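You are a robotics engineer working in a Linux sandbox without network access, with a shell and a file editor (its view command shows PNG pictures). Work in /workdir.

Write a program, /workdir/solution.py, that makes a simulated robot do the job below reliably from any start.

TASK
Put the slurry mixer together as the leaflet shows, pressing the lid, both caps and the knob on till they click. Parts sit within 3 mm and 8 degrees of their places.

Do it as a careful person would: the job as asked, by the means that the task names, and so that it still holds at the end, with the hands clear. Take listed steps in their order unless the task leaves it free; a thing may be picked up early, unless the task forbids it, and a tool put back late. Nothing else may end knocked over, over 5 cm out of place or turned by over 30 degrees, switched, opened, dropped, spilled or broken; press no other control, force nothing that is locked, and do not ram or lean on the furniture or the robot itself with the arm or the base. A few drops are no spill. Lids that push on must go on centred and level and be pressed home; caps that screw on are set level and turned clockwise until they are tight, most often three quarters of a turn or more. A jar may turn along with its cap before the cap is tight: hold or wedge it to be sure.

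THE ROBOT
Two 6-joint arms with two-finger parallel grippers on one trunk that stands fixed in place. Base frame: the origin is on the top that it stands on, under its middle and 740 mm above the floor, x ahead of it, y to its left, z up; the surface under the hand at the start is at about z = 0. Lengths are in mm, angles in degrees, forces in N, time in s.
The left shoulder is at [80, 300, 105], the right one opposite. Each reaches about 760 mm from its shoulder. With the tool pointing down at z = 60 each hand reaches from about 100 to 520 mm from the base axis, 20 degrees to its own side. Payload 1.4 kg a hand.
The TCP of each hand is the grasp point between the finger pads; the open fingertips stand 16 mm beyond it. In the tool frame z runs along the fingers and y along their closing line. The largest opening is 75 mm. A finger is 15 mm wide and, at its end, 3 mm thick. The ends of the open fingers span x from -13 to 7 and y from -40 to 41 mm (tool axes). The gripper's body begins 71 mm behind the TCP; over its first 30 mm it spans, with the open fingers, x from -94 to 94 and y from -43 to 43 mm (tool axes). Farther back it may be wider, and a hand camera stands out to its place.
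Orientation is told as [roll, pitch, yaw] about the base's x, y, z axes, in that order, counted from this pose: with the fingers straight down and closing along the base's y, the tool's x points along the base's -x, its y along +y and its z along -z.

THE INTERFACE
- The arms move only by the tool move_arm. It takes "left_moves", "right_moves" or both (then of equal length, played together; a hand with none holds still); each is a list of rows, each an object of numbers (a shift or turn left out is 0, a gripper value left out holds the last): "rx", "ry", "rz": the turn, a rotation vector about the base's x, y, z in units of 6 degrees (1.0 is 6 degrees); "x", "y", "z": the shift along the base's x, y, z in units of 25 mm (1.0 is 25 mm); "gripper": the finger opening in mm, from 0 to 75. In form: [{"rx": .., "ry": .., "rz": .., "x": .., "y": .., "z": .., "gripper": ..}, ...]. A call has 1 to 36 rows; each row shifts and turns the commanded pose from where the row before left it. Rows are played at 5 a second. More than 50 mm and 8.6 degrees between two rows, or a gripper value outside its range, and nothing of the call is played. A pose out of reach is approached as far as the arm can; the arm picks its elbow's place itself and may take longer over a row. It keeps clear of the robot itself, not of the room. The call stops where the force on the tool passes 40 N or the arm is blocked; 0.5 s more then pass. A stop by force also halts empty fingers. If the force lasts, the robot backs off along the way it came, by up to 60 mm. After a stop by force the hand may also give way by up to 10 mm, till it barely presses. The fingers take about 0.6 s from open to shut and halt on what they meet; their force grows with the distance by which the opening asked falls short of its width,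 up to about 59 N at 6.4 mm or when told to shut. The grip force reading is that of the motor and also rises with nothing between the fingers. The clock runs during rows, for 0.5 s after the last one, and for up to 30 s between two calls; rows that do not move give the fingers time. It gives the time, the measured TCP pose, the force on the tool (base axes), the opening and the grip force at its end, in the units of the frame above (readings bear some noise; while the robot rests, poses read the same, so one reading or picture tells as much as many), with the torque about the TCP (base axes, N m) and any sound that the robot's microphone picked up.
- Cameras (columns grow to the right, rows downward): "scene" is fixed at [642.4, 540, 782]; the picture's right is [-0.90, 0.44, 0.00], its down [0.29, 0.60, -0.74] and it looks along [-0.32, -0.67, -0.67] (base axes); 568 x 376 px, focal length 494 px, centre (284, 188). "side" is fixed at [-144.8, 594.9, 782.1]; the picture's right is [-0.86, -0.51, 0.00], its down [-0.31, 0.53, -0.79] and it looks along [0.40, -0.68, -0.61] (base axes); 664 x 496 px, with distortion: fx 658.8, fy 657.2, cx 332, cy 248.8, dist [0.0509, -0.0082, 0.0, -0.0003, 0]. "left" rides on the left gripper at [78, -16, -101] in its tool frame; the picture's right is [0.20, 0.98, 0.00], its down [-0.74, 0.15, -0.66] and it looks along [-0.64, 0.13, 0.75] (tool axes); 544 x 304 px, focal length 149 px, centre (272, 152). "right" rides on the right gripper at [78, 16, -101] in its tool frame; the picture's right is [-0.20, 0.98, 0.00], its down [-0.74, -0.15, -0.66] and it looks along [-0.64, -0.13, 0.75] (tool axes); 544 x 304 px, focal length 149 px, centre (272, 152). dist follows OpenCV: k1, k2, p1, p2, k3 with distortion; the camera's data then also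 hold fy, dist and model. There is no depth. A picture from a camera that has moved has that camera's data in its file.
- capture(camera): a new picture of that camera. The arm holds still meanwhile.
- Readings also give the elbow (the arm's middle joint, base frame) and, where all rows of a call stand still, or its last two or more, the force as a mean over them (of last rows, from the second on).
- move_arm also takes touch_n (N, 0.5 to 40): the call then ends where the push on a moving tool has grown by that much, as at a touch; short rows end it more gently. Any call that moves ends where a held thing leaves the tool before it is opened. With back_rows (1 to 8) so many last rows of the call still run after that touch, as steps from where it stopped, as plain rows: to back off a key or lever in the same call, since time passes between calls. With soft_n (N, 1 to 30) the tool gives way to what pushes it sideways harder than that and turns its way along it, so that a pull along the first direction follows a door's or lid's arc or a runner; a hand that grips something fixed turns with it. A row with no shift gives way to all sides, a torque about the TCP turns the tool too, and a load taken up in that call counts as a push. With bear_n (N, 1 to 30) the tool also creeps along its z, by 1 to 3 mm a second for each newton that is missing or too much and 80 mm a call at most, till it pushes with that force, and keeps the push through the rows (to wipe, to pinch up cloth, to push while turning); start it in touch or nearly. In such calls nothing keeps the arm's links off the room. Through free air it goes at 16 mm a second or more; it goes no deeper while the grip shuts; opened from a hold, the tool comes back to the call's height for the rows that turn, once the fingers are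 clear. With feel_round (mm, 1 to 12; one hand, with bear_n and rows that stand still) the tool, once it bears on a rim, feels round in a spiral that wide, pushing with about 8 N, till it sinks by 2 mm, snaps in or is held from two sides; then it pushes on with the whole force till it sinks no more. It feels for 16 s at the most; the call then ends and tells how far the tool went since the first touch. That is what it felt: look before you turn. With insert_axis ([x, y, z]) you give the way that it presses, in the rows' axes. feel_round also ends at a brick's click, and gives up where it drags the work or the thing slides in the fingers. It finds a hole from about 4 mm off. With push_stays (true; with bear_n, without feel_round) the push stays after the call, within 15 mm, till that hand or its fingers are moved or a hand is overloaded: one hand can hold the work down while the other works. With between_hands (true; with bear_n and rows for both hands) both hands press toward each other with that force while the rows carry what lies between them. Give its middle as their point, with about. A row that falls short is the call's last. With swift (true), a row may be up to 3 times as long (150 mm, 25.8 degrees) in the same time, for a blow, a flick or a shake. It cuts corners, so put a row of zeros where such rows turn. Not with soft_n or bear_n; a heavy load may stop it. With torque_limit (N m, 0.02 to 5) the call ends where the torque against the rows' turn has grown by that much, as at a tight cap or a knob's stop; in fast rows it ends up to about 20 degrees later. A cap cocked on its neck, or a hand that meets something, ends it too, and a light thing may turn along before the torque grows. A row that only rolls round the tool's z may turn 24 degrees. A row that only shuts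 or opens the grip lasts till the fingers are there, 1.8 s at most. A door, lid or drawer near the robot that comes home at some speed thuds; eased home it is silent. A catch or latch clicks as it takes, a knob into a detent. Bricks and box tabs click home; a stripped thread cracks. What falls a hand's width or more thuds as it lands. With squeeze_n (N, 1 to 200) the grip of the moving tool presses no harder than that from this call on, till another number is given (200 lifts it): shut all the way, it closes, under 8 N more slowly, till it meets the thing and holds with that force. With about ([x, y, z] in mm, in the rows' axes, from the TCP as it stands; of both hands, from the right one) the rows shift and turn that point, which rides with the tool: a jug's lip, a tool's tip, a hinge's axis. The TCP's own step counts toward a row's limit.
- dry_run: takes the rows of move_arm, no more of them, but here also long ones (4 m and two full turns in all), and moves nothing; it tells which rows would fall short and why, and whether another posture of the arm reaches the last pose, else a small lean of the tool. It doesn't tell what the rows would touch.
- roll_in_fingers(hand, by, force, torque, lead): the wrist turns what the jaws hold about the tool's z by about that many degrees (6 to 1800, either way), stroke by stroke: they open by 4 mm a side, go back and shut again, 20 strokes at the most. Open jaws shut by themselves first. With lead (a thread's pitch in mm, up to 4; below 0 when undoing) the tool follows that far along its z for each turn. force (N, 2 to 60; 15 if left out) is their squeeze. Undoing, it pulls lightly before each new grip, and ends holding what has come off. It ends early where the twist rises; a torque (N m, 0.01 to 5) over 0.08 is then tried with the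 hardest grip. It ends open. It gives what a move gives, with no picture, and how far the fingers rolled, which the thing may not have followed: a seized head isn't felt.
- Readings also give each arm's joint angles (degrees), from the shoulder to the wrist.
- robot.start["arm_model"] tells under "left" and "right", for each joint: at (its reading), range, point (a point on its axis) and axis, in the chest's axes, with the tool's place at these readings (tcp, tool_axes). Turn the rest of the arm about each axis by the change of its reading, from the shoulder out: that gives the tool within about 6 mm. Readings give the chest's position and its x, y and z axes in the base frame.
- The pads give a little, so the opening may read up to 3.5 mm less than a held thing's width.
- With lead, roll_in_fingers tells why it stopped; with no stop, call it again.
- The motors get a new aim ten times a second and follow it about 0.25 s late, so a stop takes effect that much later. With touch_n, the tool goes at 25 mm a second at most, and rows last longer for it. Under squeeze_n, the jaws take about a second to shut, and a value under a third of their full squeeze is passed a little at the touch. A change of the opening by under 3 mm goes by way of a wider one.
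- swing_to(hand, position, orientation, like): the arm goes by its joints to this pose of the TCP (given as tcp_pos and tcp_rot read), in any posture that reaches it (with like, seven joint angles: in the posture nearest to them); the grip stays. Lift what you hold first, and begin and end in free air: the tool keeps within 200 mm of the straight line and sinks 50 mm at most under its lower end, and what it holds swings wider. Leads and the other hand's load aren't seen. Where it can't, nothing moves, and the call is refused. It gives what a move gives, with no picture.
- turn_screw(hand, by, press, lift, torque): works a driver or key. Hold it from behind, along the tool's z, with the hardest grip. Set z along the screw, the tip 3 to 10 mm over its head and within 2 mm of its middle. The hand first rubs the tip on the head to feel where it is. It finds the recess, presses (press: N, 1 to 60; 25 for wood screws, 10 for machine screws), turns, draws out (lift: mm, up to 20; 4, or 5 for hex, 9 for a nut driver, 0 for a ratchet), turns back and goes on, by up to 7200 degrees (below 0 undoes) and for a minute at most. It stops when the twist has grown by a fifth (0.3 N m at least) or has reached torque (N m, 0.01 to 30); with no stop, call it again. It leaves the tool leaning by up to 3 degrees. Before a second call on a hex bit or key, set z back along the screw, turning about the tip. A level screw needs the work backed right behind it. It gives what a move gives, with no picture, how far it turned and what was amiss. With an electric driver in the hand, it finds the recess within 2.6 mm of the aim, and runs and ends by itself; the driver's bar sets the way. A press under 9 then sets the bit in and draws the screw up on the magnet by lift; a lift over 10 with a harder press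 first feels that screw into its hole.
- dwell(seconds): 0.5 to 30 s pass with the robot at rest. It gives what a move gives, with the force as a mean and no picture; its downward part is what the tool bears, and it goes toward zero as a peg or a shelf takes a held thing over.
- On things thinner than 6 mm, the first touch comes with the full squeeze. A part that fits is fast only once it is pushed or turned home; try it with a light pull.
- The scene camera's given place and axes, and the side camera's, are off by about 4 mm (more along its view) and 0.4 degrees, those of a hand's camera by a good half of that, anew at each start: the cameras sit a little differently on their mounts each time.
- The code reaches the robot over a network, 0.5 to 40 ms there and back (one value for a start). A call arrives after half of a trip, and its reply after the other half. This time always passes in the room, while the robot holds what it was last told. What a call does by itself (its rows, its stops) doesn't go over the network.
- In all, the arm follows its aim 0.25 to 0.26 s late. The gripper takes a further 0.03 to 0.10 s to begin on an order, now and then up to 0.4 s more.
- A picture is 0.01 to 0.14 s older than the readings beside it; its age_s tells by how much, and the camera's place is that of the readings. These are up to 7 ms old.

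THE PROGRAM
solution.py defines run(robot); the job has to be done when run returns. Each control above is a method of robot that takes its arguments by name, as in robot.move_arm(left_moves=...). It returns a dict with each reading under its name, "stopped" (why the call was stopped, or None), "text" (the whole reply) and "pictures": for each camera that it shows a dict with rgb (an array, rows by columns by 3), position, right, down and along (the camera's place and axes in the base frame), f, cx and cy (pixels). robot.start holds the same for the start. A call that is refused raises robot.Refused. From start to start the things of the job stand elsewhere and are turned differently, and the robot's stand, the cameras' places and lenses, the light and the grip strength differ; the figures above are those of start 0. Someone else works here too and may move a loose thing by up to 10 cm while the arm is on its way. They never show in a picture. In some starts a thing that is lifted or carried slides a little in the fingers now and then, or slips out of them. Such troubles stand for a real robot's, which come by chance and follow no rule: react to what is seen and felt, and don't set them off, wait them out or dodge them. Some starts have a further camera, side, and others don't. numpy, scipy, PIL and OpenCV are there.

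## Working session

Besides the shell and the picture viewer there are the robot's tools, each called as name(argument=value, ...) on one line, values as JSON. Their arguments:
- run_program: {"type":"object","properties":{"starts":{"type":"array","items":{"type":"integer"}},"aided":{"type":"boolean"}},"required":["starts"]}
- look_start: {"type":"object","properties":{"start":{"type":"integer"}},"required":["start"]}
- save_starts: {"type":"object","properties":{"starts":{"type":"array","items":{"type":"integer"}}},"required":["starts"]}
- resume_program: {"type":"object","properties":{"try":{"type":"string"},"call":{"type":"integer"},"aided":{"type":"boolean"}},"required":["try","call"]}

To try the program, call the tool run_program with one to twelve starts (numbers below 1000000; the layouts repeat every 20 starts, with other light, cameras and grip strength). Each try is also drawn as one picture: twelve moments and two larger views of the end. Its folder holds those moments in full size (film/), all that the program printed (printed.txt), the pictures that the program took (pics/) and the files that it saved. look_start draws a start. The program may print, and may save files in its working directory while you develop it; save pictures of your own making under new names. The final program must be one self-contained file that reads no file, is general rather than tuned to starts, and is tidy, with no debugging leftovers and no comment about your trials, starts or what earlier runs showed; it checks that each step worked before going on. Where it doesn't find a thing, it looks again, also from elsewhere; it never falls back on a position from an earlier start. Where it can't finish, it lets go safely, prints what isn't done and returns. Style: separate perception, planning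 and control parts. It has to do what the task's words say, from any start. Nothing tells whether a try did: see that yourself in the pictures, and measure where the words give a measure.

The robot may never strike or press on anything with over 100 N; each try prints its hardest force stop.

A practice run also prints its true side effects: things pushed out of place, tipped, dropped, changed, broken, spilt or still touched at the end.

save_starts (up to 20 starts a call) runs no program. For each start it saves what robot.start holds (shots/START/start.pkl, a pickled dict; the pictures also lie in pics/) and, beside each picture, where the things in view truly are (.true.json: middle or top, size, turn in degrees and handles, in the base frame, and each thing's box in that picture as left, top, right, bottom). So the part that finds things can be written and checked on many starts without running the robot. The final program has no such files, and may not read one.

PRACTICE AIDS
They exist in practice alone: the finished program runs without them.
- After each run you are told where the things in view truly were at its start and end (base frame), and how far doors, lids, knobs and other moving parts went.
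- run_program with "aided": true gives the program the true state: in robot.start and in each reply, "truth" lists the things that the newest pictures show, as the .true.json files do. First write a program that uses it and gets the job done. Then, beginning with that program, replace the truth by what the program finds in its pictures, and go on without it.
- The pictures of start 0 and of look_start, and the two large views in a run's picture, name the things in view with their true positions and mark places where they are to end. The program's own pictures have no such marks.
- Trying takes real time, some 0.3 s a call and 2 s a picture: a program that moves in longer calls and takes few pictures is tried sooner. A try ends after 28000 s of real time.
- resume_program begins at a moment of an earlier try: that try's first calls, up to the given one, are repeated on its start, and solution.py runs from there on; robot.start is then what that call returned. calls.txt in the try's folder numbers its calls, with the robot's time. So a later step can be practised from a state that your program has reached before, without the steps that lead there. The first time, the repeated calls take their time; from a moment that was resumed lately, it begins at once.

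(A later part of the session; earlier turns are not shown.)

```bash
cd /workdir && cat b.py && cat m/i_job.py && cat m/z_dev.py
```

```text
import sys,glob,pickle,numpy as np
src=''.join(open(f).read() for f in sorted(glob.glob('/workdir/m/[a-z]_*.py')))
A=[a for a in sys.argv[1:] if not a.endswith('.py')]
if A:
    _,ST,S=pickle.load(open(A[0]+'/snaps.pkl','rb'))
    S={k:v for k,v in S.items() if k not in('truth','text')}
    S['pictures']={h:{k:(np.asarray(v).tolist()) for k,v in p.items() if k!='rgb'} for h,p in S['pictures'].items()}
    src=src.replace('_RESUME = None','_RESUME = '+repr((ST[int(A[1])],S)))
for f in sys.argv[1:]:
    if f.endswith('.py'): src=src.replace('\n_run = run\n','\n'+open(f).read()+'\n_run = run\n')
open('/workdir/solution.py','w').write(src);compile(src,'s','exec')
# ======================================================================
# Control: the job
# ======================================================================

PARKED = np.array([0, -20, 95, 70, 90, 0.0])
# Postures, well above all things, from which the hands' cameras together see the whole work area.
TOUR = {
    "left": [(20, -5, 88, 84, 90, -60), (35, 20, 58, 84, 100, -90), (52, 5, 76, 80, 100, -100),
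             (50, 28, 52, 70, 80, -30), (58, 20, 58, 84, 90, 40), (45, -5, 88, 84, 90, 0)],
    "right": [(-10, -5, 88, 84, 90, 0), (-20, -5, 88, 84, 90, -110), (-20, 20, 58, 84, 100, -70),
              (5, 33, 41, 84, 85, -90), (20, -5, 88, 84, 100, -112), (25, -20, 100, 78, 90, -40),
              (10, 20, 58, 84, 90, 10), (35, 25, 52, 84, 80, -30), (58, -5, 88, 84, 95, -20),
              (50, 28, 52, 70, 90, 60), (35, 33, 41, 84, 100, 105), (55, 10, 70, 84, 80, 112),
              (25, -5, 88, 84, 80, 112)]}
TRIES = 14      # for each step


class Job:
    def __init__(self, robot):
        self.scene = Scene(robot)
        self.hand, self.eye = Arm(robot, self.scene.right), Arm(robot, self.scene.left)
        self.random = np.random.default_rng(0)
        self.home = None            # where the part of the present step was last taken from
        self.last_hold = None       # the hand's pose in the frame of the part that it last let go of
        self.done = []

    # Getting about

    def travel(self, arm, goal, opening=None, stops=()):
        """Go to a posture through free air, and tell whether there was a way."""
        for path in itertools.islice(Space(self.scene, arm.model, opening and [opening]).paths(goal), 3):
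            if arm.allows(path, stops):
                arm.glide(path, opening=opening)
                arm.model.drift.value = np.zeros(6)
                return True
        _note('no way', arm.side, goal.round())
        return False

    @staticmethod
    def parked(arm):
        return abs(arm.model.q - PARKED).max() < 3

    def park(self, arm):
        if not (self.parked(arm) or self.travel(arm, PARKED)):
            raise Setback(f"the {arm.side} arm finds no free way back")

    def withdraw(self):
        """Lift the right hand, and what it holds, clear of the table or of the mixer."""
        scene, arm = self.scene, self.scene.right
        frame, part = arm.frame(), scene.held()
        bottom = part.extent()[:, 2].min() if part else frame[2, 3] - FINGER[0, 0]
        lift = min(HOVER, 2 * HOVER - bottom)
        if norm((frame[:3, 3] - scene.the(JUG).position)[:2]) < 60:
            lift = max(thing.extent()[:, 2].max() for thing in scene.mixer()) + 18 - bottom
        frames = hover(arm, frame, np.linspace(0, lift, 7)[1:])
        frames = frames[np.minimum.accumulate(arm.kinematics.room(arm.joints_for(frames)) > 1.5)]
        if lift > 2 and len(frames):
            self.hand.slide(frames, 7)

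    # Looking

    def tour(self, arms, varied):
        """Pictures of the work area from all round."""
        views = []
        for arm in arms:
            for q in TOUR[arm.side]:
                q = q + varied * self.random.uniform(-1, 1, 6) * (9, 0, 0, 0, 8, 3)
                arm.glide(np.linspace(arm.model.q, q, 20), opening=0)
                views.append(self.scene.picture(arm.model))
            arm.glide(np.linspace(arm.model.q, PARKED, 20))
        return views

    def survey(self):
        for arm in (self.eye, self.hand):
            arm.slide(hand_pose((*arm.model.frame()[:2, 3], 235), 0, 24), 22)
            arm.glide([PARKED], opening=0)
        for attempt in range(3):
            missing = self.scene.take_stock(self.tour((self.eye, self.hand), attempt > 0))
            if not missing:
                return
        raise Stuck("not found: " + ", ".join(kind.name for kind in missing))

    def look_for(self, part):
        """Look round until both the part and the jug are found again."""
        self.park(self.eye)
        self.park(self.hand)
        free = [self.eye] if self.scene.held() else [self.hand, self.eye]
        for attempt in range(3):
            gone = self.scene.update(self.tour(free[:attempt + 1], attempt > 0), part)
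            if part not in gone and self.scene.the(JUG) not in gone:
                return
        raise Stuck("not found: " + ", ".join(thing.kind.name for thing in gone))

    def post_eye(self, points, hand_poses):
        """Bring the left camera to where it sees these points while the right hand takes those poses."""
        scene, arm = self.scene, self.scene.right
        postures = arm.joints_for(hand_poses)
        space = Space(scene, scene.left, other_at=np.r_[[arm.q], postures[arm.kinematics.room(postures) > 0]])
        across = bearing(points.mean(0) - (arm.frame() @ arm.mount)[:3, 3])
        screens = [(hand_shape(arm.opening), hand_poses[0]), (JUG.shape, scene.the(JUG).frame())]
        if not any(self.travel(self.eye, q) for q in viewpoints(space, points, across, screens, self.random)[:6]):
            raise Setback("the left hand finds no place to watch from")

    def watch(self):
        views = self.scene.look(self.scene.left, self.scene.right)
        self.scene.watch(views)
        return views

    # Taking and carrying

    def approach(self, part, moves, lifts, attempt):
        """Bring the open hand over a part for the best move that the robot allows, and return that move."""
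        arm, barred = self.scene.right, []
        inward = max(6 - 2 * attempt, 0) * unit(arm.kinematics.foot - part.position)
        for move in sorted(moves, key=lambda move: attempt / 2 * self.random.normal() - move.score):
            frames = hover(arm, part.frame() @ move.hold, lifts)
            way = arm.joints_for(np.r_[frames, shifted(frames[-1:], inward)])
            if len(barred) < 25 and all(abs(way[-1] - q).max() > 5 for q in barred):
                _note('grasp', part.kind.name, float(move.score), move.final, 'tilt', round(-np.degrees(np.arcsin(move.hold[2, 0]))), way[-1].round(), arm.joints_for(move.place @ move.hold).round())
                if self.travel(self.hand, way[0], part.kind.waist.width + SPREAD, way):
                    return move
                barred.append(way[-1])
        raise (Lost if attempt % 3 == 2 else Setback)("there is no way to grasp it")

    def fetch(self, part, moves, attempt):
        """Pick a part up for one of these moves, and return that move."""
        scene, hand, arm = self.scene, self.hand, self.scene.right
        width, lifts = part.kind.waist.width, np.array([HOVER, 30, 15, 0])
        move = self.approach(part, moves, lifts, attempt)
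        for stage in (lifts[1:3], lifts[3:]):
            views = scene.look(arm)
            there = scene.confirm(views, part) or scene.hidden(views[0], part)
            _snap(views, [part])
            if not there:
                raise Lost("it is not where it was")
            if ease(Space(scene, arm, ignore=[part]), part.frame() @ move.hold, lifts, -3) < -99:
                raise Setback("it has to be grasped another way")
            frames = hover(arm, part.frame() @ move.hold, stage)
            hand.slide(frames, 3 * len(stage))
            _note('down', difference(frames[-1], arm.frame()))
            if not hand.settle(frames[-1], 1.5 * len(stage)):
                raise Setback("something is in the hand's way")
        if not width - 4 < hand.grip(0) < width + 2:
            raise Lost("the fingers did not close on it")
        _note('grip', float(arm.opening))
        self.home, local = part.place(), inverse(arm.frame()) @ part.frame()
        middle = apply(local, (*part.kind.waist.at, part.kind.waist.low + 6))
        scene.hold(part, shifted(local, (0, -middle[1], 0)))
        self.withdraw()
        views = scene.look(arm)
        if scene.refit_hold(views) < 0.08 and not scene.hidden(views[0], part):
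            hand.slide(hover(arm, frames[-1], lifts[1:]), 4, free=False)
            part.put(*self.home)
            raise Lost("it is not in the fingers")
        _snap(views, [part])
        return move

    def carry(self, part, step, moves):
        """Take the held part to above the place of the first move that works, or else back to where it was."""
        scene, arm = self.scene, self.scene.right
        if part.kind is not SHAFT:
            moves = moves + [Move(0, inverse(part.local()), Thing(part.kind).put(*self.home).frame(), False)]
        for move in moves:
            frame = hover(arm, move.place @ move.hold, heights_of(scene, step)[1] if move.final else HOVER)
            if self.travel(self.hand, arm.kinematics.within(arm.joints_for(frame), 3)):
                return move
        raise Setback("there is no way to carry it")

    def set_down(self, part, place):
        scene, arm = self.scene, self.scene.right
        scene.refit_hold(scene.look(arm))
        frame = place @ inverse(part.local())
        self.hand.slide(hover(arm, frame, [30, 8]))
        self.hand.slide(hover(arm, frame, -3), 1.5, free=False)
        resting = upright(part.position * (1, 1, 0), yaw_of(part.frame()))
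        self.hand.grip(part.kind.waist.width + SPREAD)
        part.put(resting, LOOSE)
        self.withdraw()

    # Fitting

    def line_up(self, part, gate):
        """Bring the held part to just over a gate, correcting by sight until it is centred."""
        scene, hand = self.scene, self.hand
        for height in (8, 3, 3, 3):
            goal = aim_at(scene, part, gate, gate.touch + height)
            if norm(difference(goal, scene.right.frame())) > 3:
                hand.slide(goal, 4)
            if height == 3:
                hand.settle(goal, 0.7)
            self.watch()
            _note('lined', offset_from(scene, part, gate), 'miss', difference(goal, hand.model.frame()))
            if height == 3 and norm(offset_from(scene, part, gate)[:2]) < 1.0:
                return

    def thread(self, part, gate):
        scene, hand = self.scene, self.hand
        for _ in range(3):
            self.line_up(part, gate)
            hand.slide(aim_at(scene, part, gate, gate.through - 5), 1.5, free=False)
            _note('in', offset_from(scene, part, gate), hand.reply['right_ft_force'])
            self.watch()
            _note('seen', offset_from(scene, part, gate), _truth(part.kind.name))
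            *aside, above = offset_from(scene, part, gate)
            if hand.clicks or (above < -0.4 * (gate.touch - gate.through) and norm(aside) < 5):
                return
            hand.slide(raised(scene.right.frame(), 8 - above), 3, free=False)
        raise Setback("it does not go on")

    def press(self, point, hardest):
        """Press down on a point, harder and harder, until there is a click."""
        hand, q = self.hand, self.scene.right.q
        for force in range(8, hardest + 1, 6):
            if not hand.clicks:
                hand.push(q, point, -force * UP)
                _note('press', force, hand.reply['right_ft_force'], hand.clicks)
        hand.push(hand.model.q, point, 0 * UP)

    def return_to(self, part):
        """Get ready to touch a part of the mixer again, and return the pose in which it was held."""
        frame = part.frame() @ self.last_hold
        if self.parked(self.eye):
            if not self.travel(self.hand, self.scene.right.joints_for(raised(frame, 35))):
                raise Setback("there is no way back to it")
            self.post_eye(part.position + np.outer([-10, 10, 30], UP), frame[None])
        self.watch()
        return part.frame() @ self.last_hold

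    def press_from_above(self, part):
        """Press a part home that has been let go, with the fingertips on its top."""
        hand, frame = self.hand, self.return_to(part)
        top = apply(part.frame(), part.kind.height * UP)
        tip = min(apply(frame, [(x, 0, FINGER[0, 0]) for x in FINGER[0, 1:3]]), key=lambda point: point[2])
        frame = shifted(frame, top - tip)
        hand.slide(raised(frame, 20))
        hand.grip(20 if part.kind is LID else 2)
        hand.slide(raised(frame, 10), 4)
        hand.settle(raised(frame, 10), 1.0)
        hand.slide(raised(frame, -3), 1.5, free=False)
        self.press(top, 32)
        self.withdraw()
        if not hand.clicks:
            part.put(raised(part.frame(), 2), IN_HAND)
            raise Lost("it did not click")

    def point_crank(self, part, within):
        """Turn the shaft by its crank or by the knob, until the crank stays over the jug's handle."""
        scene, hand, shaft = self.scene, self.hand, self.scene.the(SHAFT)
        for _ in range(4):
            frame = self.return_to(part)
            _note('amiss', float(crank_amiss(scene)), _truth('mixer crank'), _truth('jug'))
            if abs(crank_amiss(scene)) < within:
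                return
            hand.slide(raised(frame, [25, 0]), 3, part.kind.waist.width + SPREAD)
            hand.settle(frame, 1.0)
            hand.grip(0)
            for _ in range(3):
                self.watch()
                amiss, axis = crank_amiss(scene), pose(scene.the(CRANK).position)
                _note(' held amiss', float(amiss), _truth('mixer crank'))
                if abs(amiss) < within / 2:
                    break
                turns = axis @ turned(np.linspace(0, amiss, 5)[1:]) @ inverse(axis)
                hand.slide(turns @ scene.right.frame(), 1.5, free=False)
                shaft.origin = shaft.origin @ turned(amiss)
            hand.grip(part.kind.waist.width + SPREAD)
            self.withdraw()
            within += 0.4
        raise Setback("the crank does not stay over the handle")

    def fit(self, part, step):
        """Put the held part on the mixer, and let go of it there."""
        scene, hand, arm = self.scene, self.hand, self.scene.right
        views = scene.look(arm)
        scene.refit_hold(views)
        scene.watch(views)
        seat, lowest = seat_of(scene, step)[:3, 3], heights_of(scene, step)[0]
        first = step.gates[0]
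        mouth = apply(scene.the(first.host).frame(), (*first.at, first.touch))
        at_mouth = aim_at(scene, part, first, first.touch)
        self.post_eye(np.linspace(mouth + 20 * UP, seat - 10 * UP, 5),
                      raised(at_mouth, np.linspace(0, seat[2] + lowest - mouth[2] - 10, 3)))
        views = scene.look(scene.left, arm)
        scene.refit_hold(views)
        scene.watch(views)
        hand.clicks = 0
        for gate in step.gates:
            self.thread(part, gate)
        if step.clicks:
            self.press(part.position, 14 if part.kind is KNOB else 26)
        if lowest:
            hand.slide(aim_at(scene, part, first, step.seat[2] + lowest), 4, free=False)
        self.let_go(part, step)

    def let_go(self, part, step):
        host = self.scene.the(step.host)
        turn = yaw_of(inverse(host.frame()) @ part.frame())
        if step.host is SHAFT:
            turn -= wrap(turn, 90)
        self.last_hold = inverse(upright(part.position, yaw_of(part.frame()))) @ self.scene.right.frame()
        part.put(upright(step.seat, turn), step.play, host)
        self.hand.grip(part.kind.waist.width + 0.7 * SPREAD)
        self.withdraw()

    def inspect(self, part, slack):
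        """Make sure by sight that a part sits, if need be from other sides."""
        for attempt in range(4):
            if attempt or self.parked(self.eye):
                self.post_eye(part.position + np.outer([-10, 10, 30], UP), self.scene.right.frame()[None])
            if self.scene.sits(self.watch(), part, slack):
                return True
        return False

    # The steps

    def regroup(self, part, step, setback):
        """After a setback, get clear and find out where things are."""
        scene, width = self.scene, part.kind.waist.width
        lost = isinstance(setback, Lost)
        if part is not scene.held():
            self.hand.grip(max(scene.right.opening, width) + 4)
        elif step.clicks and self.hand.clicks:
            self.let_go(part, step)
        elif self.hand.grip(0) < width - 4:
            seat, lost = seat_of(scene, step), True
            if norm((part.position - seat[:3, 3])[:2]) > 6:
                part.put(*self.home)
            else:
                self.let_go(part, step)
        self.withdraw()
        self.park(self.eye)
        if lost:
            self.look_for(part)

    def keep_trying(self, act, part, step):
        """Repeat an act until it tells that it is done, regrouping after each setback."""
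        setback, self.hand.clicks = None, 0
        for attempt in range(TRIES):
            try:
                if setback:
                    self.regroup(part, step, setback)
                setback = None
                if act(part, step, attempt):
                    return
            except Setback as trouble:
                print(f"Setback with the {part.kind.name}: {trouble}")
                _note('SETBACK', trouble)
                setback = trouble
        raise Stuck(f"the {part.kind.name} could not be put in its place")

    def put_aside(self, part, step, attempt):
        def moves():
            return [move for move in moves_for(self.scene, part, step) if not move.final]

        if part is not self.scene.held():
            self.fetch(part, moves(), attempt)
        self.set_down(part, self.carry(part, step, moves()).place)
        return True

    def put_on(self, part, step, attempt):
        scene, final = self.scene, attempt % 2 == 1
        if part is not scene.held() and part not in scene.mixer():
            final = self.fetch(part, moves_for(scene, part, step, 16 + 8 * attempt), attempt).final
        if part is scene.held():
            move = self.carry(part, step, sorted(moves_for(scene, part, step), key=lambda m: m.final != final))
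            if not move.final:
                self.set_down(part, move.place)
                return False
            self.fit(part, step)
        if not (self.hand.clicks or self.inspect(part, 10 if step.clicks else 3)):
            part.put(*self.home)
            raise Lost("it is not on its seat")
        if step.clicks and not self.hand.clicks:
            self.press_from_above(part)
        if part.kind in (CRANK, KNOB):
            self.point_crank(part, 1.5 if part.kind is KNOB else 8)
        _note('placed', part.kind.name, _truth(part.kind.name), _truth('jug'))
        self.park(self.eye)
        return True

    def assemble(self):
        scene = self.scene
        if not scene.things:  # DEV
            self.survey()
            _save(self)
        if not self.done:  # DEV
            for part, step in [(t, s) for t in scene.things for s in STEPS[1:] if t.kind is s.kind]:
                if hemmed_in(scene, part):
                    self.keep_trying(self.put_aside, part, step)
        for step in STEPS[len(self.done):]:
            _save(self)
            part = next(t for t in scene.things if t.kind is step.kind and t not in scene.mixer())
            self.keep_trying(self.put_on, part, step)
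            self.done.append(step)

    def clear_away(self):
        """Put down what is still held, and take both hands out of the way."""
        part = self.scene.held()
        if part:
            self.withdraw()
            self.park(self.eye)
            self.keep_trying(self.put_aside, part, next(step for step in STEPS if step.kind is part.kind))
        if not self.parked(self.hand):
            self.withdraw()
        self.park(self.eye)
        self.park(self.hand)


def run(robot):
    job = _restore(robot) or Job(robot)
    try:
        job.assemble()
        print("The mixer is put together.")
    except (Setback, Stuck) as trouble:
        print(f"Stopped: {trouble}. Not put on: " + ", ".join(step.kind.name for step in STEPS[len(job.done):]))
    try:
        job.clear_away()
    except (Setback, Stuck) as trouble:
        print(f"The hands could not be put away: {trouble}")


import pickle as _pickle, time as _time, re as _re, os as _os
np.set_printoptions(precision=2, suppress=True, linewidth=200)
class Recorder:
    def __init__(s, robot):
        s._r = robot; s.start = robot.start; s.Refused = robot.Refused; s.log = [('start', {}, robot.start)]
    def __getattr__(s, name):
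        def call(**kw):
            try: o = getattr(s._r, name)(**kw)
            except s.Refused as e:
                s.log.append((name, kw, {'refused': str(e)})); _note('REFUSED', str(e)); raise
            s.log.append((name, kw, o))
            if name not in ('capture', 'dry_run'):
                extra = [l for l in o['text'].split('\n') if not _re.match(r'(left|right)_|chest|time|(left|right) joints', l)]
                if extra: _note('TEXT', *extra)
            return o
        return call
_NOTES = []
def _note(*a):
    _NOTES.append('%d %s' % (len(_REC.log) - 1, ' '.join('%.2f' % x if isinstance(x, float) else str(x) for x in a)))
def _truth(name):
    for _, _, o in _REC.log[::-1][:1]:
        return [(t['centre'], t['yaw'], t['tilt'], t['foot_top_z']) for t in o.get('truth', []) if t['name'].endswith(name)]
_SNAPS = []
def _snap(views, things):
    n = len(_REC.log) - 1
    held = [t for t in things if isinstance(t.parent, ArmModel)] or things[-1:]
    c = apply(held[0].frame(), (0, 0, -18 * (held[0].kind is SHAFT and isinstance(held[0].parent, ArmModel))))
    for k, v in enumerate(views):
        _SNAPS.append((n - len(views) + 1 + k, v.project(c), [v.project(apply(t.frame(), v.outline(t, things)[0])) for t in things]))
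_KINDS = {k.name: k for k in (JUG, STAND, SHAFT, BEATER, SPACER, LID, SPOUT_CAP, BUSH, CRANK, SHAFT_CAP, KNOB)}
_STATES = {}
def _state(job):
    s = job.scene
    return dict(done=len(job.done), fence=float(s.fence), homes=np.array(s.homes).tolist(), things=[(t.kind.name, t.origin.tolist(), t.shift.sigma.tolist(), t.shift.value.tolist(), -2 if t.parent is s.right else s.things.index(t.parent) if t.parent else -1, t.lie.tolist()) for t in s.things],
        arms=[([e.value.tolist() for e in a.model.errors], a.aim.tolist(), [a.band.tolist(), a.middle.tolist()], a.model.mount.tolist(), a.model.q.tolist(), a.model.opening) for a in (job.eye, job.hand)])
def _save(job):
    _STATES[len(_REC.log) - 1] = _state(job); _note('SAVE', len(job.done), 'cpu %.0f' % _time.process_time())
_RESUME = None
def _restore(robot):
    if _RESUME is None: return None
    st, start = _RESUME
    robot.start = start
    job = Job(robot); s = job.scene
    job.done = STEPS[:st['done']]; s.fence = st['fence']; s.homes = list(np.array(st['homes']))
    s.things = [Thing(_KINDS[t[0]]) for t in st['things']]
    for t, (_, o, sg, v, p, lie) in zip(s.things, st['things']):
        t.put(np.array(o), sg, s.right if p == -2 else None if p < 0 else s.things[p], np.array(lie)); t.shift.value = np.array(v)
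    for a, (er, c, b, m, q, op) in zip((job.eye, job.hand), st['arms']):
        for e, v in zip(a.model.errors, er): e.value = np.array(v)
        a.aim, (a.band, a.middle), a.model.mount = np.array(c), np.array(b), np.array(m); a.model.posture = Posture(a.model, np.array(q), op)
    return job
_run = run
def run(robot):
    global _REC
    _REC = Recorder(robot)
    try: _run(_REC)
    except Exception as e:
        import traceback; _note('CRASH', traceback.format_exc()[-900:]); print('CRASH', repr(e))
    finally:
        _note('END cpu %.0f' % _time.process_time())
        _pickle.dump(_REC.log, open('log.pkl', 'wb')); open('notes.txt', 'w').write('\n'.join(_NOTES) + '\n')
        _pickle.dump((_SNAPS, _STATES, _REC.start), open('snaps.pkl', 'wb'))
```

```bash
cd /workdir && cat m/a_geom.py m/b_shapes.py m/c_build.py
```

```text
"""Puts the slurry mixer together.

The right hand fetches and fits the parts while the left hand's camera watches from the side.
The arms' readings are off by millimetres, so the program first measures those errors on the
parts themselves, and it lines up and checks every step by sight.
"""

import itertools
import re
from collections import namedtuple
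from dataclasses import make_dataclass

import cv2
import numpy as np
from scipy.spatial import ConvexHull
from scipy.spatial.distance import cdist
from scipy.spatial.transform import Rotation


class Setback(Exception):
    """A step did not work out, and has to be looked at and tried again."""


class Lost(Setback):
    """A thing is not where it was thought to be."""


class Stuck(Exception):
    """The job cannot be finished."""


# ======================================================================
# Geometry. Poses are 4 x 4 matrices, lengths are mm, angles degrees.
# ======================================================================

UP = np.array([0.0, 0.0, 1.0])
FINGERS_DOWN = np.diag([-1.0, 1.0, -1.0])
norm = np.linalg.norm


def unit(v):
    return v / (norm(v, axis=-1, keepdims=True) + 1e-12)


def wrap(angle, period=360.0):
    return (angle + period / 2) % period - period / 2


def bearing(v):
    return np.degrees(np.arctan2(v[..., 1], v[..., 0]))


def heading(angle):
    angle = np.radians(angle)
    return np.stack([np.cos(angle), np.sin(angle), 0 * angle], -1)


def rot(vector):
    """Rotation matrices of rotation vectors."""
    vector = np.radians(np.asarray(vector, float))
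    if vector.ndim == 1:
        return cv2.Rodrigues(vector)[0]
    return Rotation.from_rotvec(vector.reshape(-1, 3)).as_matrix().reshape(vector.shape + (3,))


def pose(position=(0, 0, 0), rotation=np.eye(3)):
    result = np.zeros(np.broadcast_shapes(np.shape(position)[:-1], rotation.shape[:-2]) + (4, 4))
    result[..., :3, :3], result[..., :3, 3], result[..., 3, 3] = rotation, position, 1
    return result


def upright(position, yaw=0.0):
    return pose(position, rot(np.multiply.outer(yaw, UP)))


def turned(yaw):
    return upright((0, 0, 0), yaw)


def hand_pose(position, yaw, tilt):
    """Fingers closing on a level line, and pointing ahead by tilt from straight down."""
    return upright(position, yaw) @ pose(rotation=rot(np.multiply.outer(tilt, [0, -1, 0])) @ FINGERS_DOWN)


def inverse(frame):
    return np.linalg.inv(frame)


def apply(frame, points):
    points = np.asarray(points, float)
    shift = frame[..., :3, 3] if points.ndim == 1 else frame[..., None, :3, 3]
    return points @ np.swapaxes(frame[..., :3, :3], -1, -2) + shift


def twist(six):
    """Pose made of a shift and a rotation vector."""
    six = np.asarray(six, float)
    return pose(six[..., :3], rot(six[..., 3:]))


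def difference(start, end):
    """The shift and the rotation vector, in base axes, that lead from one pose to another."""
    turn = Rotation.from_matrix(end[..., :3, :3] @ np.swapaxes(start[..., :3, :3], -1, -2))
    return np.concatenate([end[..., :3, 3] - start[..., :3, 3], np.degrees(turn.as_rotvec())], -1)


def between(start, end, shares):
    steps = np.multiply.outer(shares, difference(start, end))
    return pose(start[:3, 3] + steps[..., :3], rot(steps[..., 3:]) @ start[:3, :3])


def shifted(frame, by):
    return pose(frame[..., :3, 3] + by, frame[..., :3, :3])


def raised(frame, by):
    return shifted(frame, np.multiply.outer(by, UP))


def yaw_of(frame):
    return bearing(frame[..., :3, 0])


def lean_of(frame):
    return np.degrees(np.arccos(np.clip(frame[..., 2, 2], -1, 1)))


# ======================================================================
# Models: the parts
# ======================================================================

class Shape:
    """A rigid thing's edges, the convex solids that hide what lies behind it, and its bulk.

    An edge sample is a point, a direction and a radius. With a radius it stands for
    the outline of a round bar about that point, which depends on the point of view.
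    """

    def __init__(self):
        self.samples = np.zeros((0, 7))
        self.solids = []
        self.tubes = []

    def _add(self, points, directions, radius=0.0):
        directions = np.broadcast_to(unit(np.asarray(directions, float)), points.shape)
        rows = np.c_[points, directions, np.full(len(points), radius)]
        self.samples = np.r_[self.samples, rows]
        return self

    def circle(self, radius, z, at=(0, 0), arc=(0, 360)):
        count = int(np.radians(arc[1] - arc[0]) * min(radius / 2.4, 10)) + 1
        angles = arc[0] + (np.arange(count) + 0.5) / count * (arc[1] - arc[0])
        return self._add(radius * heading(angles) + (*at, z), heading(angles + 90))

    def line(self, start, end, radius=0.0):
        start, end = np.array(start, float), np.array(end, float)
        count = int(np.clip(norm(end - start) / 2.2, 1, 24))
        points = start + np.outer((np.arange(count) + 0.8) / (count + 0.6), end - start)
        for r in (radius, -radius) if radius else (0.0,):
            self._add(points, end - start, r)
        return self

    def square(self, side, z):
        corners = side / np.sqrt(2) * heading(np.arange(45, 360, 90)) + z * UP
        for k in range(4):
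            self.line(corners[k - 1], corners[k])
        return self

    def solid(self, corners):
        corners = np.array(corners, float)
        planes = np.unique(ConvexHull(corners).equations.round(4), axis=0)
        middle = corners.mean(0)
        self.solids.append((planes, middle, norm(corners - middle, axis=1).max(), corners))
        return self

    def prism(self, outline, low, high):
        return self.solid(np.r_[outline + low * UP, outline + high * UP])

    def bulk(self, radius, low, high, at=(0, 0), bore=-1e3):
        self.tubes.append((*at, bore, radius, low, high))
        return self

    def drum(self, radius, low, high, at=(0, 0)):
        self.circle(radius, low, at).circle(radius, high, at).line((*at, low), (*at, high), radius)
        self.prism(radius * heading(np.arange(0, 360, 15)) + (*at, 0), low, high)
        return self.bulk(radius, low, high, at)

    def grounded(self, frame):
        """A pose raised or lowered until the shape rests on the table."""
        return raised(frame, 0.5 - apply(frame, self.samples[:, :3])[:, 2].min())

    def edges_from(self, eye):
        """Points and directions of all edges for an eye at this place in the shape's frame."""
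        points, along, radius = self.samples[:, :3], self.samples[:, 3:6], self.samples[:, 6:]
        across = eye - points
        across = across - along * np.sum(across * along, 1, keepdims=True)
        sine = np.minimum(abs(radius) / (norm(across, axis=1, keepdims=True) + 1e-9), 1.0)
        across = unit(across)
        offset = abs(radius) * sine * across + radius * np.sqrt(1 - sine ** 2) * np.cross(along, across)
        return points + offset, along, sine[:, 0] < 0.95

    def hides(self, points, eye, margin):
        """Which points lie behind a solid, grown by margin. All in the shape's frame."""
        hidden = np.zeros(len(points), bool)
        rays = unit(points - eye)
        for planes, middle, reach, _ in self.solids:
            miss = norm(middle - eye) ** 2 - (rays @ (middle - eye)) ** 2
            near = np.flatnonzero(~hidden & (miss < (reach + 3) ** 2))
            if not len(near):
                continue
            at_point = points[near] @ planes[:, :3].T + planes[:, 3] - margin
            slope = (planes[:, :3] @ eye + planes[:, 3] - margin) - at_point
            crossing = -at_point / np.where(abs(slope) < 1e-9, 1e-9, slope)
            enters = np.where(slope <= -1e-9, crossing, 0.0).max(1).clip(0)
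            leaves = np.where(slope > -1e-9, crossing, 1.0).min(1).clip(max=1)
            hidden[near] = enters < leaves
        return hidden

    def distance(self, points):
        """How far points in the shape's frame are from its bulk; below zero inside."""
        nearest = np.inf
        for x, y, bore, radius, low, high in self.tubes:
            out = np.hypot(points[..., 0] - x, points[..., 1] - y)
            out = np.maximum(out - radius, bore - out)
            over = np.maximum(points[..., 2] - high, low - points[..., 2])
            gap = np.hypot(out.clip(0), over.clip(0)) + np.maximum(out, over).clip(max=0)
            nearest = np.minimum(nearest, gap)
        return nearest


SQUARE_HOLE = 9.0
SHAFT_FOOT, SHAFT_TOP = -18.0, 135.0       # from the underside of its collar
LEAFLET_LEAN = rot((0, -60, 0))            # x runs up the sheet, z out of it
AXIS, SPOUT, CRANK_PIN = (0.0, 0.0), (0.0, -34.0), (42.0, 0.0)


def jug_shape():
    jug = Shape().circle(47.8, 0.8).circle(44.5, 3.0).circle(47.4, 110.0).circle(44.5, 110.0)
    jug.line((0, 0, 8), (0, 0, 108), 47.4).prism(47 * heading(np.arange(0, 360, 15)), 0.8, 3.0)
    jug.drum(10.1, 3.0, 23.7).circle(4.5, 23.7).bulk(48, 0, 110, bore=44.5)
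    jug.line((79.4, 0, 42), (79.4, 0, 84), 5.6)
    for z in (26.4, 96.6):
        jug.line((52, 0, z), (68, 0, z), 5.6).solid(list(itertools.product((48, 78), (-4, 4), (z - 4, z + 4))))
    for x in (55, 67, 79):
        jug.bulk(8, 20, 103, (x, 0))
    return jug.prism(6 * heading(np.arange(0, 360, 45)) + (79.4, 0, 0), 30, 93)


def shaft_shape():
    shaft = Shape().drum(4.0, SHAFT_FOOT + 0.6, 0.3).drum(8.6, 0.3, 4.2)
    bar = 4 * np.sqrt(2) * heading(np.arange(45, 360, 90))
    tip = 0.45 * bar + SHAFT_TOP * UP
    for corner, end in zip(bar, tip):
        shoulder = corner + (SHAFT_TOP - 4) * UP
        shaft.line(corner + 5 * UP, corner + 90 * UP).line(corner + 90 * UP, shoulder).line(shoulder, end)
    shaft.solid(np.r_[bar + 4 * UP, bar + (SHAFT_TOP - 4) * UP, tip])
    return shaft.square(3.6, SHAFT_TOP).bulk(5.5, 0, SHAFT_TOP)


def beater_shape():
    beater = Shape().drum(8.5, 0.8, 29.8).square(SQUARE_HOLE, 29.8)
    bend = [(26.3 + 7.75 * x, 9.5 + 7.75 * z) for x, z, _ in heading(np.arange(-90, 91, 30))]
    loop = [(10, 2.0), *bend, (10, 17.0)]
    for arm in heading(np.arange(0, 360, 90)):
        for (r0, z0), (r1, z1) in zip(loop, loop[1:]):
            beater.line(r0 * arm + z0 * UP, r1 * arm + z1 * UP, 1.8)
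        for r in (14, 23, 33):
            beater.bulk(2 + r / 16, 0, 18.5, r * arm[:2])
    return beater


def crank_shape():
    crank = Shape().drum(10.7, 0.8, 12.0).square(SQUARE_HOLE, 12.0).drum(2.8, 7.5, 24.0, CRANK_PIN)
    for z in (0.8, 7.5):
        crank.line((10, 7, z), (43.3, 7, z)).line((10, -7, z), (43.3, -7, z))
        crank.circle(7, z, (43.3, 0), (-90, 90))
    for x in (16, 25, 34, 43):
        crank.bulk(7.5, 0, 7.5, (x, 0))
    end = 7 * heading(np.arange(-90, 91, 30)) + (43.3, 0, 0)
    return crank.prism(np.r_[end, [(0, 7, 0), (0, -7, 0)]], 0.8, 7.5)


def lid_shape():
    lid = Shape().drum(48.6, 6.6, 12.2).drum(14.0, 12.2, 24.9).circle(9.3, 24.9)
    return lid.drum(6.4, 12.2, 18.7, SPOUT).circle(4.6, 18.7, SPOUT).bulk(44.5, 0, 7)


# Ranges of hue, saturation and brightness, with the table's colour taken as white.
Paint = namedtuple("Paint", "hue saturation brightness")
ANY_HUE = (0, 360)
CLEAR = Paint(ANY_HUE, (0, 1), (0, 9))
BLACK = Paint(ANY_HUE, (0, 0.35), (0, 0.68))
WHITE = Paint(ANY_HUE, (0, 0.2), (0.75, 9))
METAL = Paint(ANY_HUE, (0, 0.3), (0.2, 9))
WOOD = Paint((22, 40), (0.25, 0.62), (0.55, 9))
TEAL = Paint((160, 195), (0.35, 1), (0.15, 9))
BLUE = Paint((208, 238), (0.35, 1), (0.2, 9))
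ORANGE = Paint((8, 26), (0.48, 1), (0.4, 9))
YELLOW = Paint((35, 54), (0.42, 1), (0.35, 9))

# Where a part is held: between which heights, how wide it is there, and about which upright line.
Waist = namedtuple("Waist", "low high width at", defaults=[AXIS])
# core: points that show the paint from any side. period: the turn after which it looks the same.
Kind = make_dataclass("Kind", "name shape paint core period height waist".split(), eq=False)


def ring(radius, z):
    return radius * heading(np.arange(0, 360, 45)) + z * UP


JUG = Kind("jug", jug_shape(), CLEAR, ring(7, 20), 360, 110, None)
STAND = Kind("shaft stand", Shape().drum(27.9, 0.8, 21.5), WOOD, ring(20, 15), 0, 22, None)
SHAFT = Kind("shaft", shaft_shape(), METAL, np.outer(range(10, 130, 15), UP), 90, 135, Waist(92, 135, 8))
BEATER = Kind("beater", beater_shape(), BLACK, ring(4, 18), 90, 30, Waist(17, 30, 17))
SPACER = Kind("spacer", Shape().drum(8.7, 0.8, 11.8).square(SQUARE_HOLE, 11.8),
              YELLOW, ring(6, 5), 90, 12, Waist(0, 12, 17))
LID = Kind("lid", lid_shape(), TEAL, ring(25, 10), 360, 26, Waist(12, 26, 28))
SPOUT_CAP = Kind("spout cap", Shape().drum(10.35, 0.8, 14.2).circle(7.2, 0.8),
                 BLUE, ring(5, 8), 0, 15, Waist(0, 15, 21))
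BUSH = Kind("bush", Shape().drum(8.85, 0.8, 14.0).drum(12.3, 14.0, 23.4).square(SQUARE_HOLE, 23.4),
            WHITE, ring(8.5, 20), 90, 24, Waist(12.5, 24, 24))
CRANK = Kind("crank", crank_shape(), METAL, ring(3, 4) + (25, 0, 0), 360, 24, Waist(7.5, 24, 6, CRANK_PIN))
SHAFT_CAP = Kind("shaft cap", Shape().drum(10.15, 0.8, 14.1).circle(6.6, 0.8),
                 BLACK, ring(5, 8), 0, 15, Waist(0, 15, 21))
KNOB = Kind("knob", Shape().drum(10.6, 0.8, 26.4).circle(5.0, 0.8),
            ORANGE, ring(5, 14), 0, 28, Waist(8, 28, 22))
# The leans at which the parts that tumble easily come to rest after a fall.
TUMBLES = {SPACER: [90], BUSH: [75, 90, 180], SPOUT_CAP: [90, 180], SHAFT_CAP: [90, 180], KNOB: [90, 180]}

# A gate is a place where a part has to be lined up: on which part's axis, and from
# which height to which the part's own origin then goes down there.
Gate = namedtuple("Gate", "host at touch through")
# seat: the part's place in its host's frame. play: how far it can be off that once it sits.
Step = namedtuple("Step", "kind host seat play gates clicks")
SNUG = [0.15, 0.15, 0.3, 0.3, 0.3, 1.5]
OVER_SHAFT = Gate(SHAFT, AXIS, SHAFT_TOP, SHAFT_TOP - 16)
STEPS = [
    Step(SHAFT, JUG, (0, 0, 24), [0.3, 0.3, 0.2, 1.5, 1.5, 6], [Gate(JUG, AXIS, 42, 24)], False),
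    Step(BEATER, SHAFT, (0, 0, 4.3), SNUG, [OVER_SHAFT], False),
    Step(SPACER, SHAFT, (0, 0, 34.7), SNUG, [OVER_SHAFT], False),
    Step(BEATER, SHAFT, (0, 0, 46.4), SNUG, [OVER_SHAFT], False),
    Step(LID, JUG, (0, 0, 102.5), SNUG, [OVER_SHAFT, Gate(JUG, AXIS, 110, 102.5)], True),
    Step(SPOUT_CAP, LID, (*SPOUT, 12.5), SNUG, [Gate(LID, SPOUT, 19, 12.5)], True),
    Step(BUSH, SHAFT, (0, 0, 90.5), SNUG, [OVER_SHAFT, Gate(LID, AXIS, 25, 12)], False),
    Step(CRANK, SHAFT, (0, 0, 114.5), [0.2, 0.2, 0.3, 0.5, 3, 2], [Gate(SHAFT, AXIS, SHAFT_TOP, 115)], False),
    Step(SHAFT_CAP, SHAFT, (0, 0, 126.5), SNUG, [Gate(SHAFT, AXIS, SHAFT_TOP, 127)], True),
    Step(KNOB, CRANK, (*CRANK_PIN, 7.5), SNUG, [Gate(CRANK, CRANK_PIN, 24, 8)], True),
]


# ======================================================================
# Models: the robot
# ======================================================================

JOINTS = [0, 1, 3, 4, 5, 6]     # the readings list a seventh joint that these arms do not have
# Cuts through a finger in the tool's frame: z, least x, greatest x, thickness.
FINGER = np.array([(15, -4, 5, 2.5), (-8, -24, 7, 7), (-36, -46, 7, 18), (-50, -63, 7, 23),
                   (-63, -76, 7, 23)], float)
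PAD = np.array([-2.0, 0.0, 10.0])       # where the fingertips hold a part


def hand_shape(opening):
    """What a hand hides from a camera."""
    hand = Shape()
    for side, cuts in itertools.product((1, -1), (FINGER[:2], FINGER[1:])):
        hand.solid([(x, side * (opening / 2 + y), z)
                    for z, back, front, thick in cuts for x in (back, front) for y in (0, thick)])
    hand.solid(list(itertools.product((-94, 6), (-43, 43), (-92, -63))))
    return hand.prism(30 * heading(np.arange(0, 360, 30)) - (44, 0, 0), -140, -92)


def hand_balls(opening, lens):
    """Balls (x, y, z, radius) in the tool's frame that fill a hand and its camera."""
    balls = []
    for z in (14, 10, 5, -1, -8, -17, -27, -39, -50, -60):
        back, front, thick = (np.interp(-z, -FINGER[:, 0], FINGER[:, k]) for k in (1, 2, 3))
        r = max(thick / 2, 2)
        for side in (1, -1):
            balls += [(x, side * (opening / 2 + r), z, r + 0.3) for x in np.linspace(back + r, front - r, 5)]
            balls += [(x, side * (opening / 2 + thick - 2), z, 4) for x in (back + 2, front - 2) if thick > 7]
    balls += [(x, y, -77, 17) for x in (-80, -56, -32, -8) for y in (-30, 0, 30)]
    balls += [(x, y, z, 4) for x in np.linspace(-92, 4, 5) for y in (-41, 41) for z in (-66, -90)]
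    balls += [(-44, 0, z, 32) for z in (-110, -140, -175)]
    camera = lens + (7, 0, -8)
    balls += [(*(camera + share * ((-44, 0, -128) - camera)), 8) for share in (0.2, 0.35, 0.5, 0.65)]
    return np.array(balls + [(*camera, 18)], float)


class Kinematics:
    """An arm as its motors see it. Joint angles and poses may come in stacks."""

    SQUARE = np.array([0, 0, 90, 90, 90, 0.0])      # upper arm upright, forearm level, fingers down
    STRETCHED = 24.0                                # the elbow is not opened beyond this

    def __init__(self, start, side):
        model, chest = start["arm_model"][side], np.round(start["chest position"])
        self.limits = np.array(model["range"], float)[JOINTS]
        self.limits[2, 0] = self.STRETCHED
        self.zero = np.array(model["at"])[JOINTS]
        self.points = np.array(model["point"])[JOINTS] + chest
        self.axes = unit(np.array(model["axis"])[JOINTS])
        square = self.links(self.SQUARE)
        self.zero = self.SQUARE
        self.tool = pose(apply(square[5], model["tcp"] + chest), FINGERS_DOWN)
        self.axes = np.array([link[:3, :3] @ axis for link, axis in zip(square, self.axes)]).round()
        self.points = np.array([apply(link, point) for link, point in zip(square, self.points)]).round()
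        self.points[4:] = (*self.points[3, :2], self.points[4, 2])
        self.foot = self.points[0] * (1, 1, 0)

    def links(self, q):
        """How each of the six links has moved from the reference posture."""
        turns = rot((np.asarray(q, float) - self.zero)[..., None] * self.axes)
        links = pose(self.points - np.einsum("...jab,jb->...ja", turns, self.points), turns)
        for j in range(1, 6):
            links[..., j, :, :] = links[..., j - 1, :, :] @ links[..., j, :, :]
        return links

    def forward(self, q):
        return self.links(q)[..., 5, :, :] @ self.tool

    def backward(self, tool):
        """Joint angles with the elbow up; beyond the limits where the pose is out of reach."""
        shoulder, elbow, fore, wrist = self.points[1:5] - self.foot
        at = apply(tool, apply(inverse(self.tool), self.points[4])) - self.foot
        swing = bearing(at)
        m = rot(np.multiply.outer(-swing, UP)) @ tool[..., :3, :3] @ FINGERS_DOWN
        pitch = np.arctan2(m[..., 0, 2], m[..., 2, 2])
        lean, roll = -np.arcsin(m[..., 1, 2].clip(-1, 1)), np.arctan2(m[..., 1, 0], m[..., 1, 1])
        out = norm(at[..., :2], axis=-1) - shoulder[0] + norm(fore - wrist) * np.sin(pitch)
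        up = at[..., 2] - shoulder[2] + norm(fore - wrist) * np.cos(pitch)
        a, b, c = norm(elbow - shoulder), norm(fore - elbow), np.hypot(out, up)
        lift = np.arctan2(out, up) - np.arccos(np.clip((a * a + c * c - b * b) / (2 * a * c), -1, 1))
        bend = np.arccos(np.clip((c * c - a * a - b * b) / (2 * a * b), -1, 1)) - np.arccos((fore - elbow)[2] / b)
        turns = np.stack([np.radians(swing), lift, bend, pitch - lift - bend, lean, roll], -1)
        return self.zero + np.degrees(turns) * self.axes.sum(1)

    def room(self, q):
        """Degrees to the nearest joint limit."""
        return np.minimum(q - self.limits[:, 0], self.limits[:, 1] - q).min(-1)

    def within(self, q, room):
        """The nearest posture that leaves this room to all joint limits."""
        return np.clip(q, self.limits[:, 0] + room, self.limits[:, 1] - room)

    def loads(self, q):
        """The links' weight on shoulder, elbow and wrist, in units of about that on a level forearm."""
        pitch = np.radians(np.cumsum((q - self.SQUARE)[..., 1:4], -1))
        hand = -0.4 * np.sin(pitch[..., 2])
        fore = hand + np.cos(pitch[..., 1] - 0.24)
        return np.stack([fore + 1.6 * np.sin(pitch[..., 0]), fore, hand], -1)

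    def levers(self, q, point):
        """How a point that rides on the hand moves with each joint, in mm per radian."""
        links = self.links(q)
        return np.array([np.cross(link[:3, :3] @ axis, point - apply(link, at))
                         for link, axis, at in zip(links, self.axes, self.points)])


class Unknown:
    """Numbers to be estimated, each expected within its sigma of zero."""

    def __init__(self, sigma):
        self.sigma = np.maximum(np.array(sigma, float), 1e-3)
        self.value = np.zeros(len(self.sigma))


class ArmModel:
    """Where an arm truly is, given its readings and what pictures have told of their errors."""

    def __init__(self, start, side):
        self.side = side
        self.kinematics = Kinematics(start, side)
        self.base_error = Unknown([7, 7, 7, 1.3, 1.3, 1.3])
        self.joint_error = Unknown([1.5] * 6)
        self.sag = Unknown([0.5] * 3)
        self.mount_error = Unknown([2, 2, 2, 0.3, 0.3, 0.3])
        self.errors = [self.base_error, self.joint_error, self.sag, self.mount_error]
        self.drift = Unknown([3, 3, 3, 0.6, 0.6, 0.6])      # what the model misses where the hand now is
        self.posture = None
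        self.read(start)
        self.mount = inverse(self.kinematics.forward(self.q)) @ camera_pose(start["pictures"][side])

    @property
    def q(self):
        return self.posture.q

    @property
    def opening(self):
        return self.posture.opening

    def read(self, reply):
        turn = Rotation.from_euler("xyz", reply[self.side + "_tcp_rot"], degrees=True).as_matrix()
        q = self.kinematics.backward(pose(reply[self.side + "_tcp_pos"], turn @ FINGERS_DOWN))
        self.posture = Posture(self, q, reply[self.side + "_gripper_width"])

    def read_picture(self, picture):
        q = self.kinematics.backward(camera_pose(picture) @ inverse(self.mount))
        self.posture = Posture(self, q, self.opening)

    def frame(self):
        return self.posture.frame()

    def unknowns(self):
        return self.posture.unknowns()

    def _base(self):
        foot = pose(self.kinematics.foot)
        return foot @ twist(self.base_error.value) @ inverse(foot)

    def _slip(self, q):
        """True minus read joint angles: a fixed part, and the give under the links' weight."""
        slip = np.zeros(np.shape(q)) + self.joint_error.value
        slip[..., 1:4] += self.kinematics.loads(q) * (1, 1, 3) * self.sag.value
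        return slip

    def links(self, q):
        return self._base() @ self.kinematics.links(q + self._slip(q))

    def pose_at(self, q):
        return self.links(q)[..., 5, :, :] @ self.kinematics.tool @ twist(self.drift.value)

    def joints_for(self, tool):
        q = self.kinematics.backward(inverse(self._base()) @ tool @ inverse(twist(self.drift.value)))
        return q - self._slip(q - self._slip(q))


class Posture:
    """A hand at one moment. The joints have some play that the readings do not show."""

    def __init__(self, arm, q, opening):
        self.arm, self.q, self.opening = arm, q, opening
        self.play = Unknown([0.15, 0.04, 0.05, 0.1, 0.15, 0.1])

    def frame(self):
        return self.arm.pose_at(self.q + self.play.value)

    def unknowns(self):
        return self.arm.errors + [self.arm.drift, self.play]


def camera_pose(picture):
    axes = np.array([picture[k] for k in ("right", "down", "along")], float).T
    return pose(picture["position"], Rotation.from_matrix(axes).as_matrix())
```

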